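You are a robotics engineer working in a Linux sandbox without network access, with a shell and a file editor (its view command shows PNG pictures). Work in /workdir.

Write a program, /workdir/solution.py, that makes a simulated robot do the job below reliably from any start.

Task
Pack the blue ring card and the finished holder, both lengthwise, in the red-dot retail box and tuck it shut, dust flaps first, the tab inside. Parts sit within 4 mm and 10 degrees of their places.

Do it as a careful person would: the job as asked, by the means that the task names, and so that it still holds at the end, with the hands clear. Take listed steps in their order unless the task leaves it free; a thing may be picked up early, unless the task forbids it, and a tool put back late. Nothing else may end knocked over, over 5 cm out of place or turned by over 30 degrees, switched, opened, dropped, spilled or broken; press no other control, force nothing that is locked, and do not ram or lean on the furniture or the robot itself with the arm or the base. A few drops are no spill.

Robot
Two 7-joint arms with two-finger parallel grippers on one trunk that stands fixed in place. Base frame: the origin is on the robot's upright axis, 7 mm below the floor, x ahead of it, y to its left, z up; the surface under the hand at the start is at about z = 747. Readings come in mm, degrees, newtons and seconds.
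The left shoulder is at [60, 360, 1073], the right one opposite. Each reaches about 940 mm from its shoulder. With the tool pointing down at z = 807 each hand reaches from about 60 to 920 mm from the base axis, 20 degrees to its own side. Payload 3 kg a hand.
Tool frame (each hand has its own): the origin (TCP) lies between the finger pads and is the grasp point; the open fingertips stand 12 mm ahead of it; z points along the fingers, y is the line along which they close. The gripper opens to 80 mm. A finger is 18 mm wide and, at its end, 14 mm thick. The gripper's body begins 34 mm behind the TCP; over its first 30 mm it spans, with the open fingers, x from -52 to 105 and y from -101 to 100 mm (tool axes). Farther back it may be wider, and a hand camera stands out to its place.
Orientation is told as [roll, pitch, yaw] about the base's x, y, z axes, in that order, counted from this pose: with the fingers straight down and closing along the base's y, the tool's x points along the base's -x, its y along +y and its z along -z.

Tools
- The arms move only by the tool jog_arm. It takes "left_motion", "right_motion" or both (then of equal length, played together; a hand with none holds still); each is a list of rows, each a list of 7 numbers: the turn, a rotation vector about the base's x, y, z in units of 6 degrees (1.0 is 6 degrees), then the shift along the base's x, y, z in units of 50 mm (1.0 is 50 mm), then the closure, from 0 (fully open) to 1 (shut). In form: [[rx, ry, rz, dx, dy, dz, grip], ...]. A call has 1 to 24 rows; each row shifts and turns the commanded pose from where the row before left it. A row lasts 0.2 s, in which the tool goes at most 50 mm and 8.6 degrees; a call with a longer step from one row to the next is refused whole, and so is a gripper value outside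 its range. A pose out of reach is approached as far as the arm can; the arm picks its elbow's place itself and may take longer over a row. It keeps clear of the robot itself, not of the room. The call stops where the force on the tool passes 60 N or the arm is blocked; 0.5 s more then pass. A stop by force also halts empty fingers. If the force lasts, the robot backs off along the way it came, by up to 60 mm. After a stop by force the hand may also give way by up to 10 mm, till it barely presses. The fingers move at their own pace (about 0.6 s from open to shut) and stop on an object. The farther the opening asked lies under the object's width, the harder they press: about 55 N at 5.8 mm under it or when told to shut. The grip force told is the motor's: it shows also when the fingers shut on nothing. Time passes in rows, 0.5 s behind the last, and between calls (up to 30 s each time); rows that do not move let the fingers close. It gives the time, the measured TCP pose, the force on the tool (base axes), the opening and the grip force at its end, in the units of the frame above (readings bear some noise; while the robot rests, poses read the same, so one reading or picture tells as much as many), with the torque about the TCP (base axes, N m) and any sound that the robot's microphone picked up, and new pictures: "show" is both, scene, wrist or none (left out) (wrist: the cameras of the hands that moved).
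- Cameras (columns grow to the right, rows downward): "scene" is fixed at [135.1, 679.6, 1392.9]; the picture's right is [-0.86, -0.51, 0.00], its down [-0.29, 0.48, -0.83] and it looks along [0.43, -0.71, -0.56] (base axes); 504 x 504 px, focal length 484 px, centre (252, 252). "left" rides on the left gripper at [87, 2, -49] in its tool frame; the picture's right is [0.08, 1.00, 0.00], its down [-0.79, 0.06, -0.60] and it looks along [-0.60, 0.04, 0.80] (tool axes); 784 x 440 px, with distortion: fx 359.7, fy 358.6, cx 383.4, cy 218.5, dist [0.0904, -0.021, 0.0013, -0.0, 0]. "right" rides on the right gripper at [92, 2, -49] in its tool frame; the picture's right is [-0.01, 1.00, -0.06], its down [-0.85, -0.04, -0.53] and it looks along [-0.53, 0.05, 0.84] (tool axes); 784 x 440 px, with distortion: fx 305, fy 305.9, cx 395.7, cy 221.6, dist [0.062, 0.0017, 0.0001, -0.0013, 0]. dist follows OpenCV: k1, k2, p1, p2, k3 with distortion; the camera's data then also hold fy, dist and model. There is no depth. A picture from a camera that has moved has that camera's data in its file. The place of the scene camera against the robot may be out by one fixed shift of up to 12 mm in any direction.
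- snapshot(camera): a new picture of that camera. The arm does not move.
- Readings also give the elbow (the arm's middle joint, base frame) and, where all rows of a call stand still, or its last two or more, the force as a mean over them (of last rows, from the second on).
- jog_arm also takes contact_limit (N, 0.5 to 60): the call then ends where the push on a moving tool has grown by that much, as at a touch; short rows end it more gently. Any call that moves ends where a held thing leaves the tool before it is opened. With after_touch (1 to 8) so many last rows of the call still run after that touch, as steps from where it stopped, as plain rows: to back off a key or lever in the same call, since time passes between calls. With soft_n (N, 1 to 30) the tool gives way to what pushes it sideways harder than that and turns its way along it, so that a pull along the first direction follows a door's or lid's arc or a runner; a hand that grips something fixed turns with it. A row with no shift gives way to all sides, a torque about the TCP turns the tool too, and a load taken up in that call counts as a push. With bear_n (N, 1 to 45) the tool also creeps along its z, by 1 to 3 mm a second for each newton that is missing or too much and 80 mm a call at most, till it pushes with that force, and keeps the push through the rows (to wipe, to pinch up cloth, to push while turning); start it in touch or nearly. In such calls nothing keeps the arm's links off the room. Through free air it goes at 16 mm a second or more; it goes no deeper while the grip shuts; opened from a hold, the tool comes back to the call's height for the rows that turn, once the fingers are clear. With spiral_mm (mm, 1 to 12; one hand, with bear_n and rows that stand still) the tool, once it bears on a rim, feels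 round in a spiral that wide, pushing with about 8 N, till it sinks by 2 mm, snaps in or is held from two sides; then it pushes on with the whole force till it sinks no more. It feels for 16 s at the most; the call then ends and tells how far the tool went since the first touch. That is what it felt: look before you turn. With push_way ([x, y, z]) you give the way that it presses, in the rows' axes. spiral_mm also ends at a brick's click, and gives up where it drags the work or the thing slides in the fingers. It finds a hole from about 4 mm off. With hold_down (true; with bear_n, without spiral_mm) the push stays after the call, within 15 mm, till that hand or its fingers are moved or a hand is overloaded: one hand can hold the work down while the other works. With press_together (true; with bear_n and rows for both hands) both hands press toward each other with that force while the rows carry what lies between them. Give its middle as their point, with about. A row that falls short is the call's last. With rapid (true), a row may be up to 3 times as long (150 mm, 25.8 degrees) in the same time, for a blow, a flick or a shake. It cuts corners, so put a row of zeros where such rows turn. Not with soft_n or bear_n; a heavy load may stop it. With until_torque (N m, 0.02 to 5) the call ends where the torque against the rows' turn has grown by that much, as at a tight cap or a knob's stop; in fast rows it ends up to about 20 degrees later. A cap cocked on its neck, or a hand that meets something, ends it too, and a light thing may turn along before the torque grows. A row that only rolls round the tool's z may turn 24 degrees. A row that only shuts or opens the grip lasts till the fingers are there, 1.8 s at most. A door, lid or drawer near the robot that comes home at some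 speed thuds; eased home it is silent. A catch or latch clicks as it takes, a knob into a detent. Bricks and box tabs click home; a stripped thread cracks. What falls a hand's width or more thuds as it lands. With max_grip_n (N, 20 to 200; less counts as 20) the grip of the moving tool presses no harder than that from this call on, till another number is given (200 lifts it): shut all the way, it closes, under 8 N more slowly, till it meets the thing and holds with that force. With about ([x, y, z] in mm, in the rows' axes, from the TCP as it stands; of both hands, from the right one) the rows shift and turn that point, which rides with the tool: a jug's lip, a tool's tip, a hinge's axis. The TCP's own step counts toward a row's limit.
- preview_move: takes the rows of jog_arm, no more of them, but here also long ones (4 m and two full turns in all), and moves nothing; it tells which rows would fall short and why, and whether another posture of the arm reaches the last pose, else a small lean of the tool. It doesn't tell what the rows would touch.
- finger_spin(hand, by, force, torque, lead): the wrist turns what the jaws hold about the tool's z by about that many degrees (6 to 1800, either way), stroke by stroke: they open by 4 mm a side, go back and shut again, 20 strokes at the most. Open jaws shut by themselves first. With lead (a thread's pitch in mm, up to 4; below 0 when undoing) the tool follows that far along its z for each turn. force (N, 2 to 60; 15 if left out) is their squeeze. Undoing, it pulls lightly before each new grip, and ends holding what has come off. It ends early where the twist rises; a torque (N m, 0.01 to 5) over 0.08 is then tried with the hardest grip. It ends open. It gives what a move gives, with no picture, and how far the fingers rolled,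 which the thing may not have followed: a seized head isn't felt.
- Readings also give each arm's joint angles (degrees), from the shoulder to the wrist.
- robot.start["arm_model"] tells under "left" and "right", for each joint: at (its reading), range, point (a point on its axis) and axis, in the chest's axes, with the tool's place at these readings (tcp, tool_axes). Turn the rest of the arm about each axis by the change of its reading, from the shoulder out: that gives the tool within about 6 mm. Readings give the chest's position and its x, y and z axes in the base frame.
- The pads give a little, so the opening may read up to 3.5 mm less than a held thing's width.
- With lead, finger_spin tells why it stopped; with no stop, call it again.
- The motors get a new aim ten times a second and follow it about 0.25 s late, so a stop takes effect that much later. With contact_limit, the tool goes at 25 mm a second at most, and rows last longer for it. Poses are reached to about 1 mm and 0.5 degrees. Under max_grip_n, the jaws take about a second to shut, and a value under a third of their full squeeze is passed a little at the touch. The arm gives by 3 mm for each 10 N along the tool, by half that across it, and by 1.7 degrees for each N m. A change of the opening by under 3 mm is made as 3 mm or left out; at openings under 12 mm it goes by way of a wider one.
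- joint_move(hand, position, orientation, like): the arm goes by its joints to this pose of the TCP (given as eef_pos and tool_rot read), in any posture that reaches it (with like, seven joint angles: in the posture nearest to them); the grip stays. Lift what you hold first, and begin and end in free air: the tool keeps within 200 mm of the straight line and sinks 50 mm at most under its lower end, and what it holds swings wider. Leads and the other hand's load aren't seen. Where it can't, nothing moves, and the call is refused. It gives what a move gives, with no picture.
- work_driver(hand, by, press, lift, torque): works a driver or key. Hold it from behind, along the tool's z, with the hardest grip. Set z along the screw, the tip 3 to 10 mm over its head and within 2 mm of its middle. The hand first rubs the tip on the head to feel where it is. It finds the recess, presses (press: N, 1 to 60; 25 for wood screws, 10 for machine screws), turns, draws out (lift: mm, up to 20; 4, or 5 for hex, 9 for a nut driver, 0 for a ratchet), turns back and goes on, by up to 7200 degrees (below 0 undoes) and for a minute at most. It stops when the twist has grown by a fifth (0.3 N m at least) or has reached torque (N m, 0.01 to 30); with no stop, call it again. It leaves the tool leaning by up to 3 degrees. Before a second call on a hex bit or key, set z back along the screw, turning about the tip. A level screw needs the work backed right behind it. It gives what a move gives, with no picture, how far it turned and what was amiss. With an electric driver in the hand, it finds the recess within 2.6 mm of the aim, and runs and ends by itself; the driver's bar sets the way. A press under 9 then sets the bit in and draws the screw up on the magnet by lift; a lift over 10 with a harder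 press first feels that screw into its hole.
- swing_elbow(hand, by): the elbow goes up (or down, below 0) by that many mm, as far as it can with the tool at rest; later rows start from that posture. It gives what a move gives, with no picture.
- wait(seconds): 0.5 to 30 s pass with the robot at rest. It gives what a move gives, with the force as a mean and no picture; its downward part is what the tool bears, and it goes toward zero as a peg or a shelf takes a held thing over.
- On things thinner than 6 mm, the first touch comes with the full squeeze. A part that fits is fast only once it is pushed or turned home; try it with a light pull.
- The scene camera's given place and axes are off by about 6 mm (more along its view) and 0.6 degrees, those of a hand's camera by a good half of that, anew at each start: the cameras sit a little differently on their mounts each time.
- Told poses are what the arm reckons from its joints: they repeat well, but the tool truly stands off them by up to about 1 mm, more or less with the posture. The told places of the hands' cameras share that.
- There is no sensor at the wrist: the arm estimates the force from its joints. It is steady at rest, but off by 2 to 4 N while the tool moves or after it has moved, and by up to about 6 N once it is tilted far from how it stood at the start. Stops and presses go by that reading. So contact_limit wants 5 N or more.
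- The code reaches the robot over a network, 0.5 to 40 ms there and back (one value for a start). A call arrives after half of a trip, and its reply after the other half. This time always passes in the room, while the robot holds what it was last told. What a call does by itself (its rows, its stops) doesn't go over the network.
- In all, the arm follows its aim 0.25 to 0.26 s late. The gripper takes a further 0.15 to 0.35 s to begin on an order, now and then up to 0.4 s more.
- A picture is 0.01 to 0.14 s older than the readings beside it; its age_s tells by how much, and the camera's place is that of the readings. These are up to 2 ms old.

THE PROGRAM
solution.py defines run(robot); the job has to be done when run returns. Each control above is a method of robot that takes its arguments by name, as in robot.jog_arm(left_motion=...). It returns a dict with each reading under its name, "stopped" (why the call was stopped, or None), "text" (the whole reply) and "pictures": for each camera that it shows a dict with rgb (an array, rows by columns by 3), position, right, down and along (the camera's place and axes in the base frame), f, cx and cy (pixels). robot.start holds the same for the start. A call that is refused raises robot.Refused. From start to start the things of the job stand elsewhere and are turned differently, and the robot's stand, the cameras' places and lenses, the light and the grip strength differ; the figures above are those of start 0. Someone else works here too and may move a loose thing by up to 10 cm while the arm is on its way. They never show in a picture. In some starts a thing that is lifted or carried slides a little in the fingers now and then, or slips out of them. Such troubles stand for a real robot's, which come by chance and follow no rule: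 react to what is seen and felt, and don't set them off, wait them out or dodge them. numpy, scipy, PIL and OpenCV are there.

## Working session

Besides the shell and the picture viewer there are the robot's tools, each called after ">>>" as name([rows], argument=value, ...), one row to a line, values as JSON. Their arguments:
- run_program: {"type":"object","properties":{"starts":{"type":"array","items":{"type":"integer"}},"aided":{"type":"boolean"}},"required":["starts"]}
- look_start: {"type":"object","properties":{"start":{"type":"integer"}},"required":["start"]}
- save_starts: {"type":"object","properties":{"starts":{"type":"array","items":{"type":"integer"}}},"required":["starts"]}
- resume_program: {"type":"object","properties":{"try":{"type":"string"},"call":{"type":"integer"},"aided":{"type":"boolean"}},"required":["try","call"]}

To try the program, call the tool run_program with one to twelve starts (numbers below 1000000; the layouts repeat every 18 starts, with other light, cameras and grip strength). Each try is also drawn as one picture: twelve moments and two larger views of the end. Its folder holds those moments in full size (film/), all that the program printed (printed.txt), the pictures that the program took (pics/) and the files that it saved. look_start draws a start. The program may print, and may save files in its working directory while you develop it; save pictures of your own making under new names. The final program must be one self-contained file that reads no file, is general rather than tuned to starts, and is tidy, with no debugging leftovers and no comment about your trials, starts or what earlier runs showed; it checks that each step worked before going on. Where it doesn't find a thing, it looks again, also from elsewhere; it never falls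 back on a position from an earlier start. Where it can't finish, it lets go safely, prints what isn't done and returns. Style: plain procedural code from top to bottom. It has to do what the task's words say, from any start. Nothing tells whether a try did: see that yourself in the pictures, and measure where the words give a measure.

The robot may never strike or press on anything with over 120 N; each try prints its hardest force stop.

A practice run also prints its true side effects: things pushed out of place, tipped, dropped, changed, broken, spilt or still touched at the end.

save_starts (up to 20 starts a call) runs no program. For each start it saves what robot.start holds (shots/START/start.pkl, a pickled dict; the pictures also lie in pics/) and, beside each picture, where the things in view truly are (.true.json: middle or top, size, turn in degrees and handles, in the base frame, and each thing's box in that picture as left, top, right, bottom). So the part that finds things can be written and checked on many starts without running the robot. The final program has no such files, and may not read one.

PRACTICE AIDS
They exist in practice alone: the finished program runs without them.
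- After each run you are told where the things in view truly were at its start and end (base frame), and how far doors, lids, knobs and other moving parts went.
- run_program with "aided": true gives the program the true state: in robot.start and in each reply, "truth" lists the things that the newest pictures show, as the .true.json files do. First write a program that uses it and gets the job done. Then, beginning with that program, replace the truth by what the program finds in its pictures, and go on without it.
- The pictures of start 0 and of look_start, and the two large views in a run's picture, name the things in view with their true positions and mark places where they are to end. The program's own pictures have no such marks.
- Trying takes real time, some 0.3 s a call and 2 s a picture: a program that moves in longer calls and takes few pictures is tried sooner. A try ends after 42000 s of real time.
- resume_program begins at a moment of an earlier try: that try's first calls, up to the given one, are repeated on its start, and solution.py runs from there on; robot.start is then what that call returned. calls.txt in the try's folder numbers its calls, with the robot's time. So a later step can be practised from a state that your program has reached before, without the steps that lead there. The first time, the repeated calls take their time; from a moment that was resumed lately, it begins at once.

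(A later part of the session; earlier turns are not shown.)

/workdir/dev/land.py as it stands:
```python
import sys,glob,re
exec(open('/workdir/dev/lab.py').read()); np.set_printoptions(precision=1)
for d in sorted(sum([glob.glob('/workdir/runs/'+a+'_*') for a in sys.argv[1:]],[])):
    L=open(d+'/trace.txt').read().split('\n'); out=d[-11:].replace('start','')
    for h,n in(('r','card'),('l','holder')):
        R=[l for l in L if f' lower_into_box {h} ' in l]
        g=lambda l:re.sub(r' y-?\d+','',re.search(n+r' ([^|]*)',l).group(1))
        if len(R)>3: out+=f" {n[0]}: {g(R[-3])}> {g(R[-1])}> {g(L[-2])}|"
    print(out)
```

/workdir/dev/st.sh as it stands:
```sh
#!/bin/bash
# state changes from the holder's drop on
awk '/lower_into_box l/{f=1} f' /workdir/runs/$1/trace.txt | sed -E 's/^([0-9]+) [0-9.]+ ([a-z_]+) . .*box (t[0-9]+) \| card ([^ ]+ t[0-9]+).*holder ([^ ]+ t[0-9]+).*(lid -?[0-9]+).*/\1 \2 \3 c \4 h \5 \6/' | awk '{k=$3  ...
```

>>> run_program(starts=[91,68,33,98,99,100,101,102,103,104,105,106], aided=true)

```text
start 91: the program ran to its end; ended at 417 s after 322 calls; force stops 0; side effects: none; picture: runs/052_start91/film.png
truly, at the start (base frame, mm): ring card middle [414.0, -111.0, 794.0], turned 85.0 degrees; finished holder middle [443.0, 254.0, 771.0], turned 19.0 degrees; red-dot retail box right dust flap middle [518.0, -5.0, 872.0], turned to 92.0 degrees (shut 0.0, open 90.0); red-dot retail box left dust flap middle [532.0, 146.0, 872.0], turned to 92.0 degrees (shut 0.0, open 90.0); red-dot retail box tuck tab middle [538.0, 69.0, 891.0], turned to 20.0 degrees (shut 90.0, open 22.0); red-dot retail box lid middle [537.0, 69.0, 875.0], turned to 100.0 degrees (shut 0.0, open 110.0); red-dot retail box middle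 [524.0, 70.0, 806.0], turned -95.0 degrees; green-sealed box middle [614.0, 494.0, 804.0], turned -85.0 degrees; retail box leaflet middle [806.0, 43.0, 869.0], turned -99.0 degrees; red-sealed box middle [672.0, 498.0, 804.0], turned -85.0 degrees; packing pallet middle [487.0, 74.0, 761.0], turned -95.0 degrees; blue-sealed box middle [729.0, 506.0, 804.0], turned -85.0 degrees
truly, at the end (base frame, mm): red-dot retail box lid middle [525.0, 70.0, 865.0], turned to -0.0 degrees (shut 0.0, open 110.0); red-dot retail box middle [524.0, 70.0, 806.0], turned -95.0 degrees; packing pallet middle [487.0, 74.0, 761.0], turned -95.0 degrees; retail box leaflet middle [806.0, 43.0, 869.0], turned -99.0 degrees
truly, parts that move: red-dot retail box right dust flap turns from 0 (shut) to 90 (open) degrees: 92 at the start, -0 to 92 on the way, 0.9 at the end; red-dot retail box left dust flap turns from 0 (shut) to 90 (open) degrees: 92 at the start, -0 to 92 on the way, 0.9 at the end; red-dot retail box tuck tab turns from 90 (shut) to 22 (open) degrees: 20 at the start, -0 to 117.7 on the way, 87.8 at the end; red-dot retail box lid turns from 0 (shut) to 110 (open) degrees: 100 at the start, -0 to 175 on the way, -0 at the end
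The card and the holder are packed, and the box is tucked shut.

start 68: the program ran to its end; ended at 433 s after 324 calls; force stops 0; side effects: none; picture: runs/052_start68/film.png
truly, at the start (base frame, mm): ring card middle [446.0, -104.0, 795.0], turned 95.0 degrees; finished holder middle [418.0, 283.0, 770.0], turned 154.0 degrees; red-dot retail box left dust flap middle [520.0, 187.0, 877.0], turned to 92.0 degrees (shut 0.0, open 90.0); red-dot retail box right dust flap middle [534.0, 26.0, 877.0], turned to 92.0 degrees (shut 0.0, open 90.0); red-dot retail box tuck tab middle [541.0, 107.0, 897.0], turned to 20.0 degrees (shut 90.0, open 22.0); red-dot retail box lid middle [540.0, 107.0, 880.0], turned to 100.0 degrees (shut 0.0, open 110.0); red-dot retail box middle [527.0, 106.0, 807.0], turned -85.0 degrees; packing pallet middle [487.0, 103.0, 759.0], turned -85.0 degrees; green-sealed box middle [606.0, 619.0, 800.0], turned -95.0 degrees; retail box leaflet middle [785.0, 213.0, 866.0], turned -75.0 degrees; red-sealed box middle [664.0, 612.0, 800.0], turned -95.0 degrees
truly, at the end (base frame, mm): red-dot retail box lid middle [527.0, 106.0, 869.0], turned to -0.0 degrees (shut 0.0, open 110.0); red-dot retail box right dust flap middle [533.0, 34.0, 868.0], turned to 0.9 degrees (shut 0.0, open 90.0); red-dot retail box middle [526.0, 106.0, 807.0], turned -85.0 degrees; packing pallet middle [487.0, 103.0, 759.0], turned -85.0 degrees; retail box leaflet middle [785.0, 213.0, 866.0], turned -75.0 degrees
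truly, parts that move: red-dot retail box left dust flap turns from 0 (shut) to 90 (open) degrees: 92 at the start, -0 to 92 on the way, 0.9 at the end; red-dot retail box right dust flap turns from 0 (shut) to 90 (open) degrees: 92 at the start, -0 to 92 on the way, 0.9 at the end; red-dot retail box tuck tab turns from 90 (shut) to 22 (open) degrees: 20 at the start, -0 to 124.4 on the way, 87.9 at the end; red-dot retail box lid turns from 0 (shut) to 110 (open) degrees: 100 at the start, -0 to 175 on the way, -0 at the end
The card and the holder are packed, and the box is tucked shut.

start 33: the program ran to its end; ended at 377 s after 321 calls; force stops 0; side effects: none; picture: runs/052_start33/film.png
truly, at the start (base frame, mm): ring card middle [369.0, -146.0, 803.0], turned 89.0 degrees; finished holder middle [377.0, 232.0, 783.0], turned -91.0 degrees; orange-sealed box middle [687.0, 454.0, 812.0], turned -124.0 degrees; blue-sealed box middle [640.0, 488.0, 812.0], turned -124.0 degrees; red-sealed box middle [591.0, 519.0, 812.0], turned -124.0 degrees; red-dot retail box right dust flap middle [465.0, -33.0, 881.0], turned to 92.0 degrees (shut 0.0, open 90.0); green-sealed box middle [544.0, 553.0, 812.0], turned -124.0 degrees; red-dot retail box left dust flap middle [468.0, 120.0, 881.0], turned to 92.0 degrees (shut 0.0, open 90.0); red-dot retail box tuck tab middle [480.0, 43.0, 900.0], turned to 20.0 degrees (shut 90.0, open 22.0); ribbed foam stand middle [616.0, 504.0, 763.0], turned -124.0 degrees; red-dot retail box lid middle [479.0, 43.0, 884.0], turned to 100.0 degrees (shut 0.0, open 110.0); retail box leaflet middle [720.0, 114.0, 878.0], turned -92.0 degrees; red-dot retail box middle [466.0, 43.0, 815.0], turned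 -91.0 degrees; packing pallet middle [429.0, 44.0, 770.0], turned -91.0 degrees
truly, at the end (base frame, mm): ring card middle [472.0, 43.0, 806.0], turned 89.0 degrees; red-dot retail box left dust flap middle [467.0, 119.0, 881.0], turned to 91.4 degrees (shut 0.0, open 90.0); red-dot retail box tuck tab middle [495.0, 43.0, 893.0], turned to 11.7 degrees (shut 90.0, open 22.0); retail box leaflet middle [720.0, 114.0, 878.0], turned -92.0 degrees; red-dot retail box lid middle [484.0, 43.0, 881.0], turned to 138.3 degrees (shut 0.0, open 110.0); orange-sealed box middle [687.0, 454.0, 812.0], turned -124.0 degrees; red-dot retail box middle [465.0, 43.0, 815.0], turned -91.0 degrees; blue-sealed box middle [640.0, 488.0, 812.0], turned -124.0 degrees; red-dot retail box right dust flap middle [464.0, -33.0, 881.0], turned to 91.4 degrees (shut 0.0, open 90.0); red-sealed box middle [591.0, 519.0, 812.0], turned -124.0 degrees; packing pallet middle [429.0, 44.0, 770.0], turned -91.0 degrees; ribbed foam stand middle [616.0, 504.0, 763.0], turned -124.0 degrees; green-sealed box middle [544.0, 553.0, 812.0], turned -124.0 degrees
truly, parts that move: red-dot retail box right dust flap turns from 0 (shut) to 90 (open) degrees: 92 at the start, 91.4 to 92 on the way, 91.4 at the end; red-dot retail box left dust flap turns from 0 (shut) to 90 (open) degrees: 92 at the start, 91.4 to 92 on the way, 91.4 at the end; red-dot retail box tuck tab turns from 90 (shut) to 22 (open) degrees: 20 at the start, -0 to 20 on the way, 11.7 at the end; red-dot retail box lid turns from 0 (shut) to 110 (open) degrees: 100 at the start, 100 to 175 on the way, 138.3 at the end; export carton right bottom flap turns from 90 (shut) to 0 (open) degrees: -0 at the start, -0 to -0 on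 the way, -0 at the end; export carton right wall turns from 90 (shut) to 0 (open) degrees: 2 at the start, 2 to 2 on the way, 2 at the end; export carton back bottom flap turns from 90 (shut) to 0 (open) degrees: 0 at the start, 0 to 0 on the way, 0 at the end; export carton back wall turns from 90 (shut) to 0 (open) degrees: 178 at the start, 178 to 178 on the way, 178 at the end
Stopped: the holder was not found standing. Not done: pack the holder, fold the dust flaps, tuck the box shut.

start 98: the program ran to its end; ended at 254 s after 220 calls; force stops 0; side effects: none; picture: runs/052_start98/film.png
truly, at the start (base frame, mm): ring card middle [485.0, -307.0, 793.0], turned 84.0 degrees; finished holder middle [524.0, 84.0, 768.0], turned -1.0 degrees; red-dot retail box left dust flap middle [613.0, -33.0, 876.0], turned to 92.0 degrees (shut 0.0, open 90.0); red-dot retail box right dust flap middle [597.0, -195.0, 876.0], turned to 92.0 degrees (shut 0.0, open 90.0); red-dot retail box tuck tab middle [619.0, -115.0, 897.0], turned to 20.0 degrees (shut 90.0, open 22.0); red-dot retail box lid middle [618.0, -115.0, 879.0], turned to 100.0 degrees (shut 0.0, open 110.0); red-dot retail box middle [604.0, -114.0, 805.0], turned -96.0 degrees; green-sealed box middle [699.0, 314.0, 798.0], turned -101.0 degrees; red-sealed box middle [756.0, 302.0, 798.0], turned -101.0 degrees; packing pallet middle [565.0, -110.0, 757.0], turned -96.0 degrees; blue-sealed box middle [813.0, 293.0, 798.0], turned -101.0 degrees; retail box leaflet middle [844.0, -183.0, 864.0], turned -97.0 degrees
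truly, at the end (base frame, mm): ring card middle [494.0, -216.0, 770.0], turned 84.0 degrees; finished holder middle [524.0, 84.0, 768.0], turned -1.0 degrees; red-dot retail box right dust flap middle [596.0, -195.0, 876.0], turned to 91.6 degrees (shut 0.0, open 90.0); red-dot retail box lid middle [623.0, -116.0, 875.0], turned to 140.0 degrees (shut 0.0, open 110.0); red-dot retail box tuck tab middle [636.0, -117.0, 888.0], turned to 11.3 degrees (shut 90.0, open 22.0); red-dot retail box left dust flap middle [612.0, -33.0, 876.0], turned to 91.6 degrees (shut 0.0, open 90.0); red-dot retail box middle [603.0, -114.0, 805.0], turned -96.0 degrees; packing pallet middle [565.0, -110.0, 757.0], turned -96.0 degrees; green-sealed box middle [699.0, 314.0, 798.0], turned -101.0 degrees; red-sealed box middle [756.0, 302.0, 798.0], turned -101.0 degrees; blue-sealed box middle [813.0, 293.0, 798.0], turned -101.0 degrees; retail box leaflet middle [844.0, -183.0, 864.0], turned -97.0 degrees
truly, parts that move: red-dot retail box left dust flap turns from 0 (shut) to 90 (open) degrees: 92 at the start, 91.6 to 92 on the way, 91.6 at the end; red-dot retail box right dust flap turns from 0 (shut) to 90 (open) degrees: 92 at the start, 91.6 to 92 on the way, 91.6 at the end; red-dot retail box tuck tab turns from 90 (shut) to 22 (open) degrees: 20 at the start, -0 to 20 on the way, 11.3 at the end; red-dot retail box lid turns from 0 (shut) to 110 (open) degrees: 100 at the start, 100 to 175 on the way, 140 at the end
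Looking again: stopped in row 11 (right hand): the held thing left the tool; the commanded pose is now the measured one.
Stopped: the ring card was not found standing. Not done: pack the ring card, pack the holder, fold the dust flaps, tuck the box shut.

start 99: the program ran to its end; ended at 460 s after 365 calls; force stops 0; side effects: none; picture: runs/052_start99/film.png
truly, at the start (base frame, mm): ring card middle [415.0, -178.0, 794.0], turned 88.0 degrees; finished holder middle [438.0, 194.0, 773.0], turned -90.0 degrees; red-dot retail box right dust flap middle [534.0, -71.0, 873.0], turned to 92.0 degrees (shut 0.0, open 90.0); red-dot retail box left dust flap middle [533.0, 83.0, 873.0], turned to 92.0 degrees (shut 0.0, open 90.0); red-dot retail box tuck tab middle [547.0, 6.0, 892.0], turned to 20.0 degrees (shut 90.0, open 22.0); red-dot retail box lid middle [546.0, 6.0, 875.0], turned to 100.0 degrees (shut 0.0, open 110.0); green-sealed box middle [634.0, 381.0, 803.0], turned -37.0 degrees; red-dot retail box middle [533.0, 6.0, 806.0], turned -90.0 degrees; red-sealed box middle [671.0, 426.0, 803.0], turned -37.0 degrees; retail box leaflet middle [832.0, -35.0, 868.0], turned -83.0 degrees; packing pallet middle [496.0, 6.0, 760.0], turned -90.0 degrees; blue-sealed box middle [704.0, 473.0, 803.0], turned -37.0 degrees; ribbed foam stand middle [687.0, 450.0, 753.0], turned -37.0 degrees; orange-sealed box middle [741.0, 518.0, 803.0], turned -37.0 degrees
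truly, at the end (base frame, mm): red-dot retail box lid middle [534.0, 6.0, 865.0], turned to -0.0 degrees (shut 0.0, open 110.0); red-dot retail box right dust flap middle [534.0, -63.0, 864.0], turned to 0.9 degrees (shut 0.0, open 90.0); red-dot retail box middle [533.0, 6.0, 806.0], turned -90.0 degrees; packing pallet middle [496.0, 6.0, 760.0], turned -90.0 degrees; retail box leaflet middle [832.0, -35.0, 868.0], turned -83.0 degrees; green-sealed box middle [634.0, 381.0, 803.0], turned -37.0 degrees
truly, parts that move: red-dot retail box right dust flap turns from 0 (shut) to 90 (open) degrees: 92 at the start, -0 to 92 on the way, 0.9 at the end; red-dot retail box left dust flap turns from 0 (shut) to 90 (open) degrees: 92 at the start, 0 to 92 on the way, 0.9 at the end; red-dot retail box tuck tab turns from 90 (shut) to 22 (open) degrees: 20 at the start, -0 to 116.9 on the way, 87.9 at the end; red-dot retail box lid turns from 0 (shut) to 110 (open) degrees: 100 at the start, -0 to 175 on the way, -0 at the end
Looking again: stopped in row 3 (right hand): the held thing left the tool; the commanded pose is now the measured one.
The card and the holder are packed, and the box is tucked shut.

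start 100: the program ran to its end; ended at 438 s after 334 calls; force stops 0; side effects: none; picture: runs/052_start100/film.png
truly, at the start (base frame, mm): ring card middle [444.0, -207.0, 807.0], turned 93.0 degrees; finished holder middle [432.0, 168.0, 784.0], turned -15.0 degrees; red-dot retail box left dust flap middle [529.0, 77.0, 889.0], turned to 92.0 degrees (shut 0.0, open 90.0); red-dot retail box tuck tab middle [546.0, -2.0, 909.0], turned to 20.0 degrees (shut 90.0, open 22.0); red-dot retail box lid middle [545.0, -2.0, 892.0], turned to 100.0 degrees (shut 0.0, open 110.0); red-dot retail box middle [532.0, -3.0, 820.0], turned -87.0 degrees; red-dot retail box right dust flap middle [536.0, -83.0, 889.0], turned to 92.0 degrees (shut 0.0, open 90.0); packing pallet middle [493.0, -5.0, 772.0], turned -87.0 degrees; retail box leaflet middle [800.0, 32.0, 880.0], turned -77.0 degrees; green-sealed box middle [619.0, 508.0, 814.0], turned -99.0 degrees; red-sealed box middle [675.0, 497.0, 814.0], turned -99.0 degrees; blue-sealed box middle [733.0, 489.0, 814.0], turned -99.0 degrees
truly, at the end (base frame, mm): red-dot retail box lid middle [532.0, -4.0, 881.0], turned to -0.0 degrees (shut 0.0, open 110.0); red-dot retail box right dust flap middle [535.0, -75.0, 880.0], turned to 0.9 degrees (shut 0.0, open 90.0); red-dot retail box middle [531.0, -4.0, 820.0], turned -87.0 degrees; packing pallet middle [493.0, -5.0, 772.0], turned -87.0 degrees; retail box leaflet middle [800.0, 32.0, 880.0], turned -77.0 degrees
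truly, parts that move: red-dot retail box left dust flap turns from 0 (shut) to 90 (open) degrees: 92 at the start, -0 to 92 on the way, 0.9 at the end; red-dot retail box tuck tab turns from 90 (shut) to 22 (open) degrees: 20 at the start, -0 to 110.8 on the way, 87.9 at the end; red-dot retail box lid turns from 0 (shut) to 110 (open) degrees: 100 at the start, -0 to 175 on the way, -0 at the end; red-dot retail box right dust flap turns from 0 (shut) to 90 (open) degrees: 92 at the start, -0 to 92 on the way, 0.9 at the end
The card and the holder are packed, and the box is tucked shut.

start 101: the program ran to its end; ended at 422 s after 323 calls; force stops 0; side effects: none; picture: runs/052_start101/film.png
truly, at the start (base frame, mm): ring card middle [492.0, -160.0, 807.0], turned 91.0 degrees; finished holder middle [475.0, 210.0, 785.0], turned 36.0 degrees; red-dot retail box left dust flap middle [583.0, 108.0, 885.0], turned to 92.0 degrees (shut 0.0, open 90.0); red-dot retail box right dust flap middle [585.0, -44.0, 885.0], turned to 92.0 degrees (shut 0.0, open 90.0); red-dot retail box tuck tab middle [597.0, 32.0, 904.0], turned to 20.0 degrees (shut 90.0, open 22.0); red-dot retail box lid middle [596.0, 32.0, 888.0], turned to 100.0 degrees (shut 0.0, open 110.0); red-dot retail box middle [583.0, 32.0, 819.0], turned -89.0 degrees; green-sealed box middle [650.0, 449.0, 816.0], turned -98.0 degrees; red-sealed box middle [706.0, 440.0, 816.0], turned -98.0 degrees; packing pallet middle [546.0, 32.0, 774.0], turned -89.0 degrees; blue-sealed box middle [764.0, 434.0, 816.0], turned -98.0 degrees; ribbed foam stand middle [735.0, 438.0, 766.0], turned -98.0 degrees; orange-sealed box middle [821.0, 424.0, 816.0], turned -98.0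 degrees
truly, at the end (base frame, mm): red-dot retail box lid middle [584.0, 31.0, 878.0], turned to -0.0 degrees (shut 0.0, open 110.0); red-dot retail box middle [583.0, 31.0, 819.0], turned -89.0 degrees; packing pallet middle [546.0, 32.0, 774.0], turned -89.0 degrees; retail box leaflet middle [875.0, 31.0, 882.0], turned -80.0 degrees
truly, parts that move: red-dot retail box left dust flap turns from 0 (shut) to 90 (open) degrees: 92 at the start, -0 to 92 on the way, 0.8 at the end; red-dot retail box right dust flap turns from 0 (shut) to 90 (open) degrees: 92 at the start, 0.4 to 92 on the way, 0.8 at the end; red-dot retail box tuck tab turns from 90 (shut) to 22 (open) degrees: 20 at the start, -0 to 119.5 on the way, 87.8 at the end; red-dot retail box lid turns from 0 (shut) to 110 (open) degrees: 100 at the start, -0 to 175 on the way, -0 at the end
The card and the holder are packed, and the box is tucked shut.

start 102: the program ran to its end; ended at 424 s after 323 calls; force stops 0; side effects: none; picture: runs/052_start102/film.png
truly, at the start (base frame, mm): ring card middle [394.0, -194.0, 792.0], turned 92.0 degrees; finished holder middle [395.0, 196.0, 768.0], turned 162.0 degrees; red-dot retail box left dust flap middle [483.0, 93.0, 875.0], turned to 92.0 degrees (shut 0.0, open 90.0); red-dot retail box tuck tab middle [499.0, 13.0, 895.0], turned to 20.0 degrees (shut 90.0, open 22.0); red-dot retail box lid middle [499.0, 13.0, 878.0], turned to 100.0 degrees (shut 0.0, open 110.0); green-sealed box middle [559.0, 448.0, 798.0], turned -91.0 degrees; red-dot retail box middle [485.0, 12.0, 805.0], turned -88.0 degrees; red-sealed box middle [617.0, 445.0, 798.0], turned -91.0 degrees; retail box leaflet middle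 [753.0, 39.0, 864.0], turned -92.0 degrees; blue-sealed box middle [675.0, 446.0, 798.0], turned -91.0 degrees; orange-sealed box middle [733.0, 442.0, 798.0], turned -91.0 degrees; ribbed foam stand middle [646.0, 446.0, 748.0], turned -91.0 degrees; packing pallet middle [446.0, 11.0, 757.0], turned -88.0 degrees
truly, at the end (base frame, mm): red-dot retail box lid middle [485.0, 12.0, 867.0], turned to -0.0 degrees (shut 0.0, open 110.0); red-dot retail box right dust flap middle [488.0, -60.0, 866.0], turned to 0.9 degrees (shut 0.0, open 90.0); red-dot retail box middle [484.0, 12.0, 805.0], turned -88.0 degrees; packing pallet middle [446.0, 11.0, 757.0], turned -88.0 degrees; retail box leaflet middle [753.0, 39.0, 864.0], turned -92.0 degrees
truly, parts that move: red-dot retail box left dust flap turns from 0 (shut) to 90 (open) degrees: 92 at the start, -0 to 92 on the way, 0.9 at the end; red-dot retail box tuck tab turns from 90 (shut) to 22 (open) degrees: 20 at the start, -0 to 117.5 on the way, 87.9 at the end; red-dot retail box lid turns from 0 (shut) to 110 (open) degrees: 100 at the start, -0 to 175 on the way, -0 at the end; red-dot retail box right dust flap turns from 0 (shut) to 90 (open) degrees: 92 at the start, -0 to 92 on the way, 0.9 at the end
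The card and the holder are packed, and the box is tucked shut.

start 103: the program ran to its end; ended at 432 s after 323 calls; force stops 0; side effects: none; picture: runs/052_start103/film.png
truly, at the start (base frame, mm): ring card middle [514.0, -159.0, 793.0], turned 93.0 degrees; finished holder middle [472.0, 236.0, 770.0], turned -173.0 degrees; red-dot retail box left dust flap middle [595.0, 116.0, 872.0], turned to 92.0 degrees (shut 0.0, open 90.0); red-dot retail box right dust flap middle [603.0, -38.0, 872.0], turned to 92.0 degrees (shut 0.0, open 90.0); red-dot retail box tuck tab middle [612.0, 40.0, 891.0], turned to 20.0 degrees (shut 90.0, open 22.0); red-dot retail box lid middle [611.0, 40.0, 874.0], turned to 100.0 degrees (shut 0.0, open 110.0); green-sealed box middle [631.0, 545.0, 801.0], turned -102.0 degrees; red-sealed box middle [687.0, 531.0, 801.0], turned -102.0 degrees; red-dot retail box middle [599.0, 39.0, 805.0], turned -87.0 degrees; blue-sealed box middle [745.0, 521.0, 801.0], turned -102.0 degrees; orange-sealed box middle [801.0, 507.0, 801.0], turned -102.0 degrees; ribbed foam stand middle [716.0, 527.0, 751.0], turned -102.0 degrees; packing pallet middle [561.0, 37.0, 759.0], turned -87.0 degrees
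truly, at the end (base frame, mm): red-dot retail box lid middle [599.0, 39.0, 864.0], turned to -0.0 degrees (shut 0.0, open 110.0); red-dot retail box middle [598.0, 39.0, 805.0], turned -87.0 degrees; packing pallet middle [561.0, 37.0, 759.0], turned -87.0 degrees; retail box leaflet middle [892.0, 47.0, 867.0], turned -83.0 degrees
truly, parts that move: red-dot retail box left dust flap turns from 0 (shut) to 90 (open) degrees: 92 at the start, -0 to 92 on the way, 0.9 at the end; red-dot retail box right dust flap turns from 0 (shut) to 90 (open) degrees: 92 at the start, -0 to 92 on the way, 0.9 at the end; red-dot retail box tuck tab turns from 90 (shut) to 22 (open) degrees: 20 at the start, -0 to 116.3 on the way, 87.8 at the end; red-dot retail box lid turns from 0 (shut) to 110 (open) degrees: 100 at the start, -0 to 175 on the way, -0 at the end
The card and the holder are packed, and the box is tucked shut.

start 104: the program ran to its end; ended at 425 s after 324 calls; force stops 0; side effects: none; picture: runs/052_start104/film.png
truly, at the start (base frame, mm): ring card middle [446.0, -104.0, 795.0], turned 95.0 degrees; finished holder middle [418.0, 282.0, 770.0], turned 154.0 degrees; red-dot retail box left dust flap middle [520.0, 186.0, 877.0], turned to 92.0 degrees (shut 0.0, open 90.0); red-dot retail box tuck tab middle [541.0, 107.0, 897.0], turned to 20.0 degrees (shut 90.0, open 22.0); red-dot retail box lid middle [540.0, 107.0, 880.0], turned to 100.0 degrees (shut 0.0, open 110.0); red-dot retail box middle [527.0, 106.0, 807.0], turned -85.0 degrees; red-dot retail box right dust flap middle [534.0, 25.0, 877.0], turned to 92.0 degrees (shut 0.0, open 90.0); retail box leaflet middle [785.0, 213.0, 866.0], turned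 -75.0 degrees; packing pallet middle [487.0, 102.0, 759.0], turned -85.0 degrees; green-sealed box middle [606.0, 619.0, 800.0], turned -95.0 degrees; red-sealed box middle [664.0, 612.0, 800.0], turned -95.0 degrees; blue-sealed box middle [722.0, 609.0, 800.0], turned -95.0 degrees
truly, at the end (base frame, mm): red-dot retail box lid middle [527.0, 105.0, 869.0], turned to -0.0 degrees (shut 0.0, open 110.0); red-dot retail box tuck tab middle [516.0, 104.0, 863.0], turned to 87.9 degrees (shut 90.0, open 22.0); red-dot retail box middle [526.0, 105.0, 807.0], turned -85.0 degrees; packing pallet middle [487.0, 102.0, 759.0], turned -85.0 degrees; retail box leaflet middle [785.0, 213.0, 866.0], turned -75.0 degrees
truly, parts that move: red-dot retail box left dust flap turns from 0 (shut) to 90 (open) degrees: 92 at the start, -0 to 92 on the way, 0.9 at the end; red-dot retail box tuck tab turns from 90 (shut) to 22 (open) degrees: 20 at the start, 0 to 123.2 on the way, 87.9 at the end; red-dot retail box lid turns from 0 (shut) to 110 (open) degrees: 100 at the start, -0 to 175 on the way, -0 at the end; red-dot retail box right dust flap turns from 0 (shut) to 90 (open) degrees: 92 at the start, 0 to 92 on the way, 0.9 at the end
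The card and the holder are packed, and the box is tucked shut.

start 105: the program ran to its end; ended at 427 s after 322 calls; force stops 0; side effects: none; picture: runs/052_start105/film.png
truly, at the start (base frame, mm): ring card middle [369.0, -146.0, 803.0], turned 89.0 degrees; finished holder middle [377.0, 232.0, 783.0], turned -91.0 degrees; red-dot retail box right dust flap middle [465.0, -33.0, 881.0], turned to 92.0 degrees (shut 0.0, open 90.0); red-dot retail box tuck tab middle [480.0, 43.0, 900.0], turned to 20.0 degrees (shut 90.0, open 22.0); red-dot retail box lid middle [479.0, 43.0, 884.0], turned to 100.0 degrees (shut 0.0, open 110.0); red-dot retail box middle [466.0, 43.0, 815.0], turned -91.0 degrees; orange-sealed box middle [687.0, 454.0, 812.0], turned -124.0 degrees; blue-sealed box middle [640.0, 488.0, 812.0], turned -124.0 degrees; retail box leaflet middle [720.0, 114.0, 878.0], turned -92.0 degrees; red-sealed box middle [591.0, 519.0, 812.0], turned -124.0 degrees; green-sealed box middle [544.0, 553.0, 812.0], turned -124.0 degrees; packing pallet middle [429.0, 44.0, 770.0], turned -91.0 degrees; ribbed foam stand middle [616.0, 504.0, 763.0], turned -124.0 degrees
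truly, at the end (base frame, mm): red-dot retail box lid middle [466.0, 42.0, 874.0], turned to -0.0 degrees (shut 0.0, open 110.0); red-dot retail box tuck tab middle [456.0, 43.0, 868.0], turned to 87.8 degrees (shut 90.0, open 22.0); red-dot retail box right dust flap middle [465.0, -25.0, 873.0], turned to 0.8 degrees (shut 0.0, open 90.0); red-dot retail box middle [465.0, 42.0, 815.0], turned -91.0 degrees; packing pallet middle [429.0, 44.0, 770.0], turned -91.0 degrees; retail box leaflet middle [720.0, 114.0, 878.0], turned -92.0 degrees
truly, parts that move: red-dot retail box right dust flap turns from 0 (shut) to 90 (open) degrees: 92 at the start, -0 to 92 on the way, 0.8 at the end; red-dot retail box tuck tab turns from 90 (shut) to 22 (open) degrees: 20 at the start, -0 to 115.5 on the way, 87.8 at the end; red-dot retail box lid turns from 0 (shut) to 110 (open) degrees: 100 at the start, -0 to 175 on the way, -0 at the end; red-dot retail box left dust flap turns from 0 (shut) to 90 (open) degrees: 92 at the start, -0 to 92 on the way, 0.8 at the end
The card and the holder are packed, and the box is tucked shut.

start 106: the program ran to its end; ended at 428 s after 323 calls; force stops 0; side effects: none; picture: runs/052_start106/film.png
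truly, at the start (base frame, mm): ring card middle [465.0, -146.0, 805.0], turned 92.0 degrees; finished holder middle [453.0, 222.0, 782.0], turned 180.0 degrees; red-dot retail box right dust flap middle [556.0, -26.0, 884.0], turned to 92.0 degrees (shut 0.0, open 90.0); red-dot retail box tuck tab middle [566.0, 53.0, 904.0], turned to 20.0 degrees (shut 90.0, open 22.0); red-dot retail box lid middle [565.0, 53.0, 887.0], turned to 100.0 degrees (shut 0.0, open 110.0); red-dot retail box left dust flap middle [549.0, 130.0, 884.0], turned to 92.0 degrees (shut 0.0, open 90.0); green-sealed box middle [659.0, 529.0, 812.0], turned -126.0 degrees; red-sealed box middle [704.0, 493.0, 812.0], turned -126.0 degrees; red-dot retail box middle [552.0, 52.0, 817.0], turned -88.0 degrees; blue-sealed box middle [752.0, 460.0, 812.0], turned -126.0 degrees; retail box leaflet middle [807.0, -7.0, 879.0], turned -93.0 degrees; orange-sealed box middle [797.0, 425.0, 812.0], turned -126.0 degrees; ribbed foam stand middle [728.0, 478.0, 763.0], turned -126.0 degrees; packing pallet middle [514.0, 50.0, 771.0], turned -88.0 degrees
truly, at the end (base frame, mm): red-dot retail box lid middle [552.0, 52.0, 877.0], turned to -0.0 degrees (shut 0.0, open 110.0); red-dot retail box right dust flap middle [555.0, -17.0, 876.0], turned to 0.8 degrees (shut 0.0, open 90.0); red-dot retail box middle [552.0, 52.0, 817.0], turned -87.0 degrees; packing pallet middle [514.0, 50.0, 771.0], turned -88.0 degrees; retail box leaflet middle [807.0, -7.0, 879.0], turned -93.0 degrees
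truly, parts that move: red-dot retail box right dust flap turns from 0 (shut) to 90 (open) degrees: 92 at the start, -0 to 92 on the way, 0.8 at the end; red-dot retail box tuck tab turns from 90 (shut) to 22 (open) degrees: 20 at the start, -0 to 121 on the way, 87.8 at the end; red-dot retail box lid turns from 0 (shut) to 110 (open) degrees: 100 at the start, -0 to 175 on the way, -0 at the end; red-dot retail box left dust flap turns from 0 (shut) to 90 (open) degrees: 92 at the start, -0 to 92 on the way, 0.8 at the end
The card and the holder are packed, and the box is tucked shut.
```

```bash
cd /workdir; python dev/land.py 052 | cut -c1-220; for d in runs/052_*; do echo -n "${d: -3} "; grep " release_box " $d/trace.txt | sed -E 's/.* box t([0-9]).*/\1/' | tr -d '\n'; echo -n " "; grep " release_box " $d/trace.txt | head -5 | sed -E 's/^[0-9]+ [0-9.]+ release_box . \[([^]]*)\] \[[^]]*\] [0-9.]+ \[([^]]*)\] box (t[0-9]).*/[\2]/' | tr -d '\n'; echo; done
```

```text
52_100 c: 7.0,-0.4,44 t0 h1 > -1.0,0.1,-10 t9 h-0 > 8.0,0.6,-10 t0 h-0 | h: -1.0,0.1,55 t90 h12 > -1.0,-0.9,-33 t91 h8 > 0.0,0.0,-33 t90 h8 |
52_101 c: 7.0,-0.0,42 t0 h-0 > 7.0,-0.0,-9 t0 h-0 > 8.0,-0.1,-9 t0 h-0 | h: -1.0,2.0,55 t90 h12 > -1.0,1.0,-32 t91 h7 > 0.0,2.0,-32 t90 h7 |
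52_102 c: 7.0,-1.3,45 t0 h1 > 6.0,-1.2,-10 t0 h0 > 7.0,-1.3,-10 t0 h0 | h: -1.0,1.0,55 t90 h12 > -2.0,1.1,-34 t91 h9 > -2.0,1.1,-34 t91 h9 |
52_103 c: 6.0,-0.3,44 t0 h1 > 5.0,-0.3,-9 t1 h1 > 7.0,0.6,-9 t0 h1 | h: -1.9,1.1,54 t90 h12 > -2.0,0.1,-33 t91 h8 > -0.9,1.0,-33 t90 h8 |
52_104 c: 6.0,-0.5,45 t0 h0 > 8.0,-0.7,-9 t0 h0 > 8.0,-0.7,-9 t0 h0 | h: -2.0,0.2,56 t90 h13 > -2.0,0.2,-34 t91 h8 > -5.1,-0.6,-34 t97 h8 |
52_105 c: 7.0,0.1,45 t0 h-0 > 7.0,0.1,-9 t0 h-0 > 8.0,0.1,-9 t0 h-0 | h: -1.0,1.0,54 t90 h12 > -1.0,-0.0,-31 t91 h7 > 0.0,0.0,-31 t91 h7 |
52_106 c: 7.0,-0.3,45 t0 h0 > 7.0,-0.3,-9 t0 h0 > 7.0,-0.3,-9 t0 h0 | h: 0.1,2.0,54 t90 h12 > 0.0,1.0,-32 t91 h8 > -1.0,1.0,-32 t90 h8 |
052_33 c: 7.0,0.1,45 t0 h-0 > 6.0,0.1,-9 t1 h-0 > 7.0,0.1,-9 t0 h-0 | h: -1.0,2.0,54 t90 h13 > -4.0,-0.1,-31 t97 h7 > -4.0,-0.1,-31 t97 h7 |
052_68 c: 6.1,0.5,45 t0 h0 > 6.1,0.5,-9 t0 h0 > 7.1,0.4,-9 t0 h0 | h: -0.8,2.1,55 t90 h12 > -0.9,1.1,-34 t91 h8 > -0.9,1.1,-34 t90 h8 |
052_91 c: 6.0,0.6,43 t0 h-0 > 5.0,0.5,-9 t1 h1 > 8.1,-0.3,-9 t0 h-0 | h: -2.1,0.8,53 t90 h13 > -2.2,1.8,-32 t91 h8 > -2.1,0.8,-32 t90 h8 |
052_98
052_99 c: 6.0,1.0,34 t0 h1 > 7.0,1.0,-9 t0 h-0 > 6.0,1.0,-9 t0 h-0 | h: -1.0,1.0,54 t90 h11 > -1.0,1.0,-32 t91 h7 > -2.0,1.0,-32 t90 h7 |
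100 11122222111000000000000 [1.1 0.5 0.9][0.7 1.2 2.7][-2.   2.7  2.3][-0.7  0.5  0.6][-0.6  0.5  0.4]
101 22222222221100000000000 [-1.1  0.5 -1.9][-1.2  2.5  4.4][-0.4 -1.4  1.1][-2.6  0.   1.3][-4.2  0.9  3.6]
102 11111332221100000000000 [-0.7 -0.9  1.9][-1.4  1.9  5.5][-0.8 -1.2  1.4][-1.2 -1.1  1.3][-3.3 -1.3  4. ]
103 22222332211100000000000 [ 0.1 -0.7  1.5][ 0.1 -0.6  5.6][ 1.1 -0.7  0.7][-2.3 -1.3  1.5][-1.  -0.6  3.1]
104 22222333221111000000000 [ 1.4 -0.6  2.8][0.7 0.7 7.6][2.8 0.9 0.8][ 2.5  0.2 -0.1][0.6 1.  0.1]
105 11122332211100000000000 [-2.1  0.   2. ][-2.6  0.2  7.4][ 1.7 -2.1  1. ][ 0.1 -1.   0.5][-0.4 -2.6 -0.6]
106 11111322221100000000000 [ 0.6 -0.7 -0.4][-0.8  0.5  3.4][-1.2 -0.7 -0.6][-2.1  1.6  0.2][-3.8  0.   0.8]
t33  
t68 22222332211100000000000 [ 1.2 -3.3  1.9][-0.4 -0.8  8.4][-1.9  1.7  0. ][-4.3  2.3 -0.4][-5.3  2.8 -0.5]
t91 12222222110000000000000 [-0.3  0.7  0.1][-0.8  1.6  3.5][ 1.9 -1.7  0. ][ 1.  -1.7 -0.3][-0.6 -1.7  1.6]
t98  
t99 11111221111000000000000 [1.  1.3 0.7][0.9 2.4 6.3][1.7 0.8 0.8][-0.5  1.1  0.4][-2.   0.3  2.7]
```

```bash
cd /workdir && grep -n "fit_standing" runs/052_start33/log.txt | cut -c1-150 | sed -n '11,60p'; grep "fit_standing" runs/052_start105/log.txt | cut -c1-150 | sed -n '11,60p'; ls runs/052_start33/pics | sed -n '48,70p' | tr '\n' ' '
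```

```text
30:  175 fit_standing<find_part 0.75 [-91.3 187.  -89.4] [ 0.6  0.  -0.1] s-0.1 0.3s
31:  175 fit_standing<find_part 1.00 [-90.6 189.9 -90.8] [   3.5    0.  -179.5] s-0.1 0.3s
32:  175 fit_standing<find_part 0.27 [-86.3 256.8 -93.6] [ 3.4  0.1 -6.6] s-0.1 0.3s
33:  175 fit_standing<find_part 0.57 [-90.9 208.9 -92.2] [  -0.9    0.  -178.7] s-0.1 0.3s
34:  175 fit_standing<find_part 0.27 [-89.4 156.  -95.5] [-3.4  0.   3.1] s-0.1 0.3s
35:  175 fit_standing<find_part 0.63 [-87.9 157.1 -91.7] [   3.5   -0.2 -170.6] s-0.1 0.3s
36:  175 fit_standing<find_part 0.25 [ 69.7 182.3 -94.9] [ 1.6 -0.2 13.7] s-0.1 0.3s
37:  175 fit_standing<find_part 0.55 [ 64.9 153.2 -89.3] [  2.8   0.1 178.3] s-0.1 0.3s
38:  184 fit_standing<measure_standing 0.67 [-90.9 187.5 -90.3] [   4.5    0.1 -179.8] s-0.1 0.3s
39:  184 fit_standing<measure_standing 0.86 [-91.4 186.9 -90.4] [-0.1 -0.1  0.1] s-0.1 0.3s
52:  227 fit_standing<find_part 0.24 [ 70.3 182.4 -95.5] [-2.5  0.2 10.5] s-0.1 0.3s
53:  227 fit_standing<find_part 0.49 [ 64.8 190.  -95.5] [  -0.     0.  -170.6] s-0.1 0.3s
54:  227 fit_standing<find_part 0.36 [-241.4  244.5  -87.5] [-3.5  0.1  1.1] s-0.1 0.3s
55:  227 fit_standing<find_part 0.52 [-239.8  288.9  -87.5] [  -3.5    0.1 -179.9] s-0.1 0.3s
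56:  227 fit_standing<find_part 0.48 [-186.3  203.3  -95.5] [ 3.5 -0.1 -0. ] s-0.1 0.3s
57:  227 fit_standing<find_part 0.82 [-186.2  201.9  -95.5] [  -3.4    0.1 -179. ] s-0.1 0.3s
58:  227 fit_standing<find_part 0.19 [ 69.  144.7 -95.4] [ 2.8 -0.3 13.9] s-0.1 0.3s
59:  227 fit_standing<find_part 0.19 [ 72.2 142.2 -95.5] [   3.5   -0.4 -166.1] s-0.1 0.3s
63:  236 fit_standing<measure_standing 0.59 [-191.6  190.1 -100.2] [   0.1    0.1 -179.3] s-0.1 0.3s
64:  236 fit_standing<measure_standing 0.40 [-192.3  214.   -98.8] [ 0.1 -0.  -0.5] s-0.1 0.3s
68:  245 fit_standing<measure_standing 0.25 [-239.2  299.6  -82.8] [ -0.8   0.  178.8] s-0.1 0.3s
69:  245 fit_standing<measure_standing 0.27 [-238.5  292.9  -83.6] [ 7.  -0.  -0.6] s-0.1 0.3s
71:  254 fit_standing<find_part 0.20 [-269.   187.5  -88. ] [-3.4  0.  -1.7] s-0.1 0.3s
72:  254 fit_standing<find_part 0.25 [-267.8  188.7  -95.5] [  3.2  -0.  179.1] s-0.1 0.3s
73:  254 fit_standing<find_part 0.05 [113.5 100.1 -93.3] [-1.7 -0.  47.9] s-0.1 0.3s
74:  254 fit_standing<find_part 0.17 [112.5  87.5 -87.5] [  -3.1   -0.3 -142.1] s-0.1 0.3s
75:  254 fit_standing<find_part 0.16 [ 82.7 132.7 -95.5] [ 1.1  0.  36.1] s-0.1 0.3s
76:  254 fit_standing<find_part 0.59 [ 79.8 136.4 -87.8] [  -2.7    0.1 -136.2] s-0.1 0.3s
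77:  254 fit_standing<find_part 0.22 [-267.7  249.4  -88.1] [-3.5  0.  -1.7] s-0.1 0.3s
78:  254 fit_standing<find_part 0.14 [-269.4  202.3  -91.8] [  -3.5    0.4 -170.1] s-0.1 0.3s
79:  263 fit_standing<measure_standing 0.08 [ 91.2 130.5 -84.4] [  -6.2    0.  -137.8] s-0.1 0.3s
80:  263 fit_standing<measure_standing 0.11 [ 75.9 149.  -83.4] [ 0.9 -0.  40.2] s-0.1 0.3s
81:  272 fit_standing<find_part 0.29 [ 77.2 220.9 -91.8] [ 3.5  0.2 -5.3] s-0.1 0.3s
82:  272 fit_standing<find_part 0.55 [ 77.2 185.9 -92. ] [  -0.6    0.  -171.6] s-0.1 0.3s
83:  272 fit_standing<find_part 0.29 [ 79.7 175.  -95. ] [ 3.4 -0.2  8.1] s-0.1 0.3s
84:  272 fit_standing<find_part 0.60 [ 78.8 174.5 -95. ] [   2.8   -0.1 -173.6] s-0.1 0.3s
85:  272 fit_standing<find_part 0.16 [155.8 399.1 -91.5] [ 3.5 -0.3 53.3] s-0.1 0.3s
86:  272 fit_standing<find_part 0.16 [197.5 382.7 -89.8] [  -1.9   -0.2 -150.1] s-0.1 0.3s
87:  272 fit_standing<find_part 0.49 [-84.5 290.8 -87.5] [  1.6  -0.  -89.8] s-0.1 0.3s
88:  272 fit_standing<find_part 0.28 [-74.2 289.6 -95.5] [-1.5  0.  90.9] s-0.1 0.3s
89:  281 fit_standing<measure_standing 0.28 [ 85.3 166.7 -92.6] [   6.2    0.1 -176.6] s-0.1 0.3s
90:  281 fit_standing<measure_standing 0.25 [ 84.3 163.3 -90.4] [-6.3 -0.2  2.4] s-0.1 0.2s
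91:  290 fit_standing<measure_standing 0.12 [ 75.8 197.8 -95.9] [  -3.4    0.1 -171. ] s-0.1 0.2s
92:  290 fit_standing<measure_standing 0.23 [ 84.  177.4 -93.9] [-0.7 -0.   2.7] s-0.1 0.2s
93:  299 fit_standing<find_part 0.20 [ 69.  135.1 -91.6] [-1.2  0.1  9.9] s-0.1 0.2s
94:  299 fit_standing<find_part 0.41 [ 64.7 147.  -88.7] [   3.5   -0.4 -170.1] s-0.1 0.2s
95:  299 fit_standing<find_part 0.19 [ 68.  177.7 -95.4] [ 2.  -0.2  6.7] s-0.1 0.2s
96:  299 fit_standing<find_part 0.48 [ 66.9 176.8 -95.4] [   1.1   -0.1 -171.1] s-0.1 0.2s
97:  299 fit_standing<find_part 0.32 [116.2 360.7 -88.4] [ -2.5   0.2 -42.5] s-0.1 0.2s
98:  299 fit_standing<find_part 0.37 [117.  360.3 -87.5] [  3.   -0.2 138.4] s-0.1 0.2s
  175 fit_standing<find_part 0.79 [-91.6 186.4 -89.6] [ 0.6  0.  -0. ] s-0.3 0.2s
  175 fit_standing<find_part 1.00 [-90.8 189.5 -90.9] [   3.5    0.  -179.5] s-0.3 0.2s
  175 fit_standing<find_part 0.30 [-86.8 258.8 -91.8] [-1.8 -0.1 -9.1] s-0.3 0.2s
  175 fit_standing<find_part 0.45 [-90.4 215.9 -94.6] [  -3.5    0.1 -178.9] s-0.3 0.2s
  175 fit_standing<find_part 0.26 [-92.  170.8 -88.4] [-3.5 -0.1 -0.5] s-0.3 0.2s
  175 fit_standing<find_part 0.57 [-91.1 170.9 -89.2] [   3.5    0.  -178.8] s-0.3 0.2s
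  175 fit_standing<find_part 0.24 [ 65.5 180.5 -89. ] [-3.5  0.4  9.7] s-0.3 0.2s
  175 fit_standing<find_part 0.60 [ 66.1 195.1 -89.9] [  -3.5    0.2 -174.9] s-0.3 0.2s
  184 fit_standing<measure_standing 0.67 [-91.4 186.6 -89.2] [   4.2    0.1 -179.8] s-0.3 0.2s
  184 fit_standing<measure_standing 0.87 [-91.9 186.3 -89.6] [-0.2 -0.1  0. ] s-0.3 0.2s
076_right.png 080_right.json 080_right.png 086_left.json 086_left.png 090_left.json 090_left.png 093_left.json 093_left.png 097_right.json 097_right.png 100_right.json 100_right.png 104_right.json 104_right.png 109_right.json 109_right.png 112_right.json 112_right.png 115_right.json 115_right.png 123_right.json 123_right.png 
```

```bash
cd /workdir; dev/st.sh 052_start104 | tail -30; grep " release_box " runs/052_start104/trace.txt | sed 's/#.*//' | sed -E 's/release_box //; s/\| L1.*//' | cut -c1-200 | head -18
```

```text
192 lower_into_box t0 c 8.0,-0.7,-9 t0 h -91.9,185.9,3 t91 lid 139
193 bring_over_box t0 c 8.0,-0.7,-9 t0 h -3.0,0.3,127 t90 lid 139
203 lower_into_box t0 c 8.0,-0.7,-9 t0 h -2.0,0.2,-34 t91 lid 139
246 steady_box t4 c 7.0,-0.6,-10 t4 h -2.0,0.2,-34 t81 lid 137
247 steady_box t2 c 8.0,-0.7,-9 t3 h -1.0,0.1,-33 t83 lid 137
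258 stand_lid_up t2 c 8.0,-0.7,-9 t2 h 0.0,0.0,-33 t83 lid 96
272 tuck_tab t3 c 8.0,-0.7,-9 t4 h -1.0,0.1,-33 t82 lid 58
273 tuck_tab t4 c 8.0,-0.7,-9 t4 h -1.0,0.1,-33 t82 lid 21
274 tuck_tab t2 c 8.0,-0.7,-9 t3 h 0.0,0.0,-33 t83 lid 24
276 inspect_lid t2 c 8.0,-0.7,-9 t2 h 0.0,0.0,-33 t83 lid 24
279 inspect_lid t2 c 8.0,-0.7,-9 t3 h 0.0,0.0,-33 t83 lid 23
285 press_lid t2 c 8.0,-0.7,-9 t2 h 0.0,0.0,-33 t83 lid 23
303 release_box t3 c 8.0,-0.7,-9 t3 h -1.0,0.1,-33 t82 lid -0
305 release_box t3 c 8.0,-0.7,-9 t3 h -1.0,0.1,-33 t83 lid -0
306 release_box t2 c 8.0,-0.7,-9 t2 h 0.0,0.0,-33 t83 lid -0
308 release_box t1 c 9.0,-0.8,-9 t1 h 0.0,0.0,-33 t84 lid -0
310 release_box t1 c 8.0,-0.7,-9 t1 h 0.0,0.0,-33 t85 lid -0
312 release_box t0 c 8.0,-0.7,-9 t0 h -4.0,0.4,-34 t97 lid -0
324 let_go t0 c 8.0,-0.7,-9 t0 h -5.1,-0.6,-34 t97 lid -0
298 387.8 l [558.4 108.5 885.5] [ -2.7  -0.1 -85.1] 55.8 [ 1.4 -0.6  2.8] box t2 | card 8.0,-0.7,-9 t2 y-180 h0 | holder 0.0,0.0,-33 t83 y0 h8 
299 389.9 l [558.9 109.  880.6] [ -2.9  -0.1 -85.1] 56.1 [0.7 0.7 7.6] box t2 | card 8.0,-0.7,-9 t2 y-180 h0 | holder 0.0,0.0,-33 t83 y0 h8 
300 391.6 r [536.5  26.9 844.8] [  5.1 -59.8  91.1] 41.9 [2.8 0.9 0.8] box t2 | card 8.0,-0.7,-9 t2 y-180 h0 | holder 0.0,0.0,-33 t83 y0 h8 
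301 394.2 r [545.2  27.8 843.9] [  5.1 -59.8  91.1] 42.2 [ 2.5  0.2 -0.1] box t2 | card 8.1,0.3,-9 t2 y-180 h0 | holder -1.0,0.1,-33 t83 y0 h8 
302 395.1 r [545.5  27.5 843.8] [  6.  -59.8  89.8] 42.5 [0.6 1.  0.1] box t2 | card 8.1,0.3,-9 t2 y-180 h0 | holder -1.0,0.1,-33 t83 y0 h8 
303 397.2 l [559.1 109.1 886.1] [ -2.7  -0.1 -85.1] 55.8 [ 0.2 -0.3  2.9] box t3 | card 8.0,-0.7,-9 t3 y-180 h0 | holder -1.0,0.1,-33 t82 y0 h9 
304 398.1 r [546.4  27.4 843.9] [  6.1 -59.8  89.7] 42.2 [2.1 0.9 1.4] box t3 | card 8.0,-0.7,-9 t3 y-180 h0 | holder -1.0,0.1,-33 t82 y0 h9 
305 399.2 r [545.4  26.5 843.8] [  5.  -59.8  90.6] 41.9 [ 2.9  0.  -0.6] box t3 | card 8.0,-0.7,-9 t3 y-180 h0 | holder -1.0,0.1,-33 t83 y0 h9 
306 400.4 r [544.2  26.4 843.8] [  4.  -59.9  91.4] 41.9 [ 1.5 -1.5  1.5] box t2 | card 8.0,-0.7,-9 t2 y-180 h0 | holder 0.0,0.0,-33 t83 y0 h8 
307 401.5 r [544.   26.4 843.8] [  4.1 -59.9  91.4] 41.9 [ 1.2 -1.5  1.6] box t2 | card 8.0,-0.7,-9 t2 y-180 h0 | holder 0.0,0.0,-33 t83 y0 h8 
308 402.6 r [543.2  26.7 844.1] [  3.1 -60.   92.3] 41.9 [ 1.2 -2.1  0.8] box t1 | card 9.0,-0.8,-9 t1 y-180 h0 | holder 0.0,0.0,-33 t84 y0 h8 
309 403.7 r [543.1  26.7 844. ] [  2.1 -60.1  93.2] 41.9 [ 0.2 -1.5  0.6] box t1 | card 9.0,-0.8,-9 t1 y-180 h0 | holder 0.0,0.0,-33 t84 y0 h8 
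310 404.8 r [542.   27.3 844.1] [  2.1 -60.1  93.1] 41.9 [ 1.1 -0.6 -1.6] box t1 | card 8.0,-0.7,-9 t1 y-180 h0 | holder 0.0,0.0,-33 t85 y0 h8 
311 405.9 r [542.   27.3 844.1] [  1.1 -60.1  94. ] 41.9 [ 2.1 -0.3  1. ] box t1 | card 8.0,-0.7,-9 t1 y-180 h0 | holder 0.0,0.0,-33 t85 y0 h8 
312 407.1 r [541.1  27.2 844.3] [  1.1 -60.1  94. ] 41.9 [1.3 0.8 0.8] box t0 | card 8.0,-0.7,-9 t0 y-180 h0 | holder -4.0,0.4,-34 t97 y0 h8 
313 408.2 r [540.5  27.  844.3] [  0.  -60.2  94.9] 41.9 [ 4.5  1.8 -1. ] box t0 | card 8.0,-0.7,-9 t0 y-180 h0 | holder -5.1,-0.6,-34 t97 y0 h8 
314 409.3 r [539.6  26.6 843.8] [ -1.  -60.2  95.8] 41.9 [1.  0.7 0.2] box t0 | card 8.0,-0.7,-9 t0 y-180 h0 | holder -5.1,-0.6,-34 t97 y0 h8 
315 410.4 r [539.7  26.7 843.7] [ -0.9 -60.3  95.8] 41.9 [1.  0.5 0.1] box t0 | card 8.0,-0.7,-9 t0 y-180 h0 | holder -5.1,-0.6,-34 t97 y0 h8 
```

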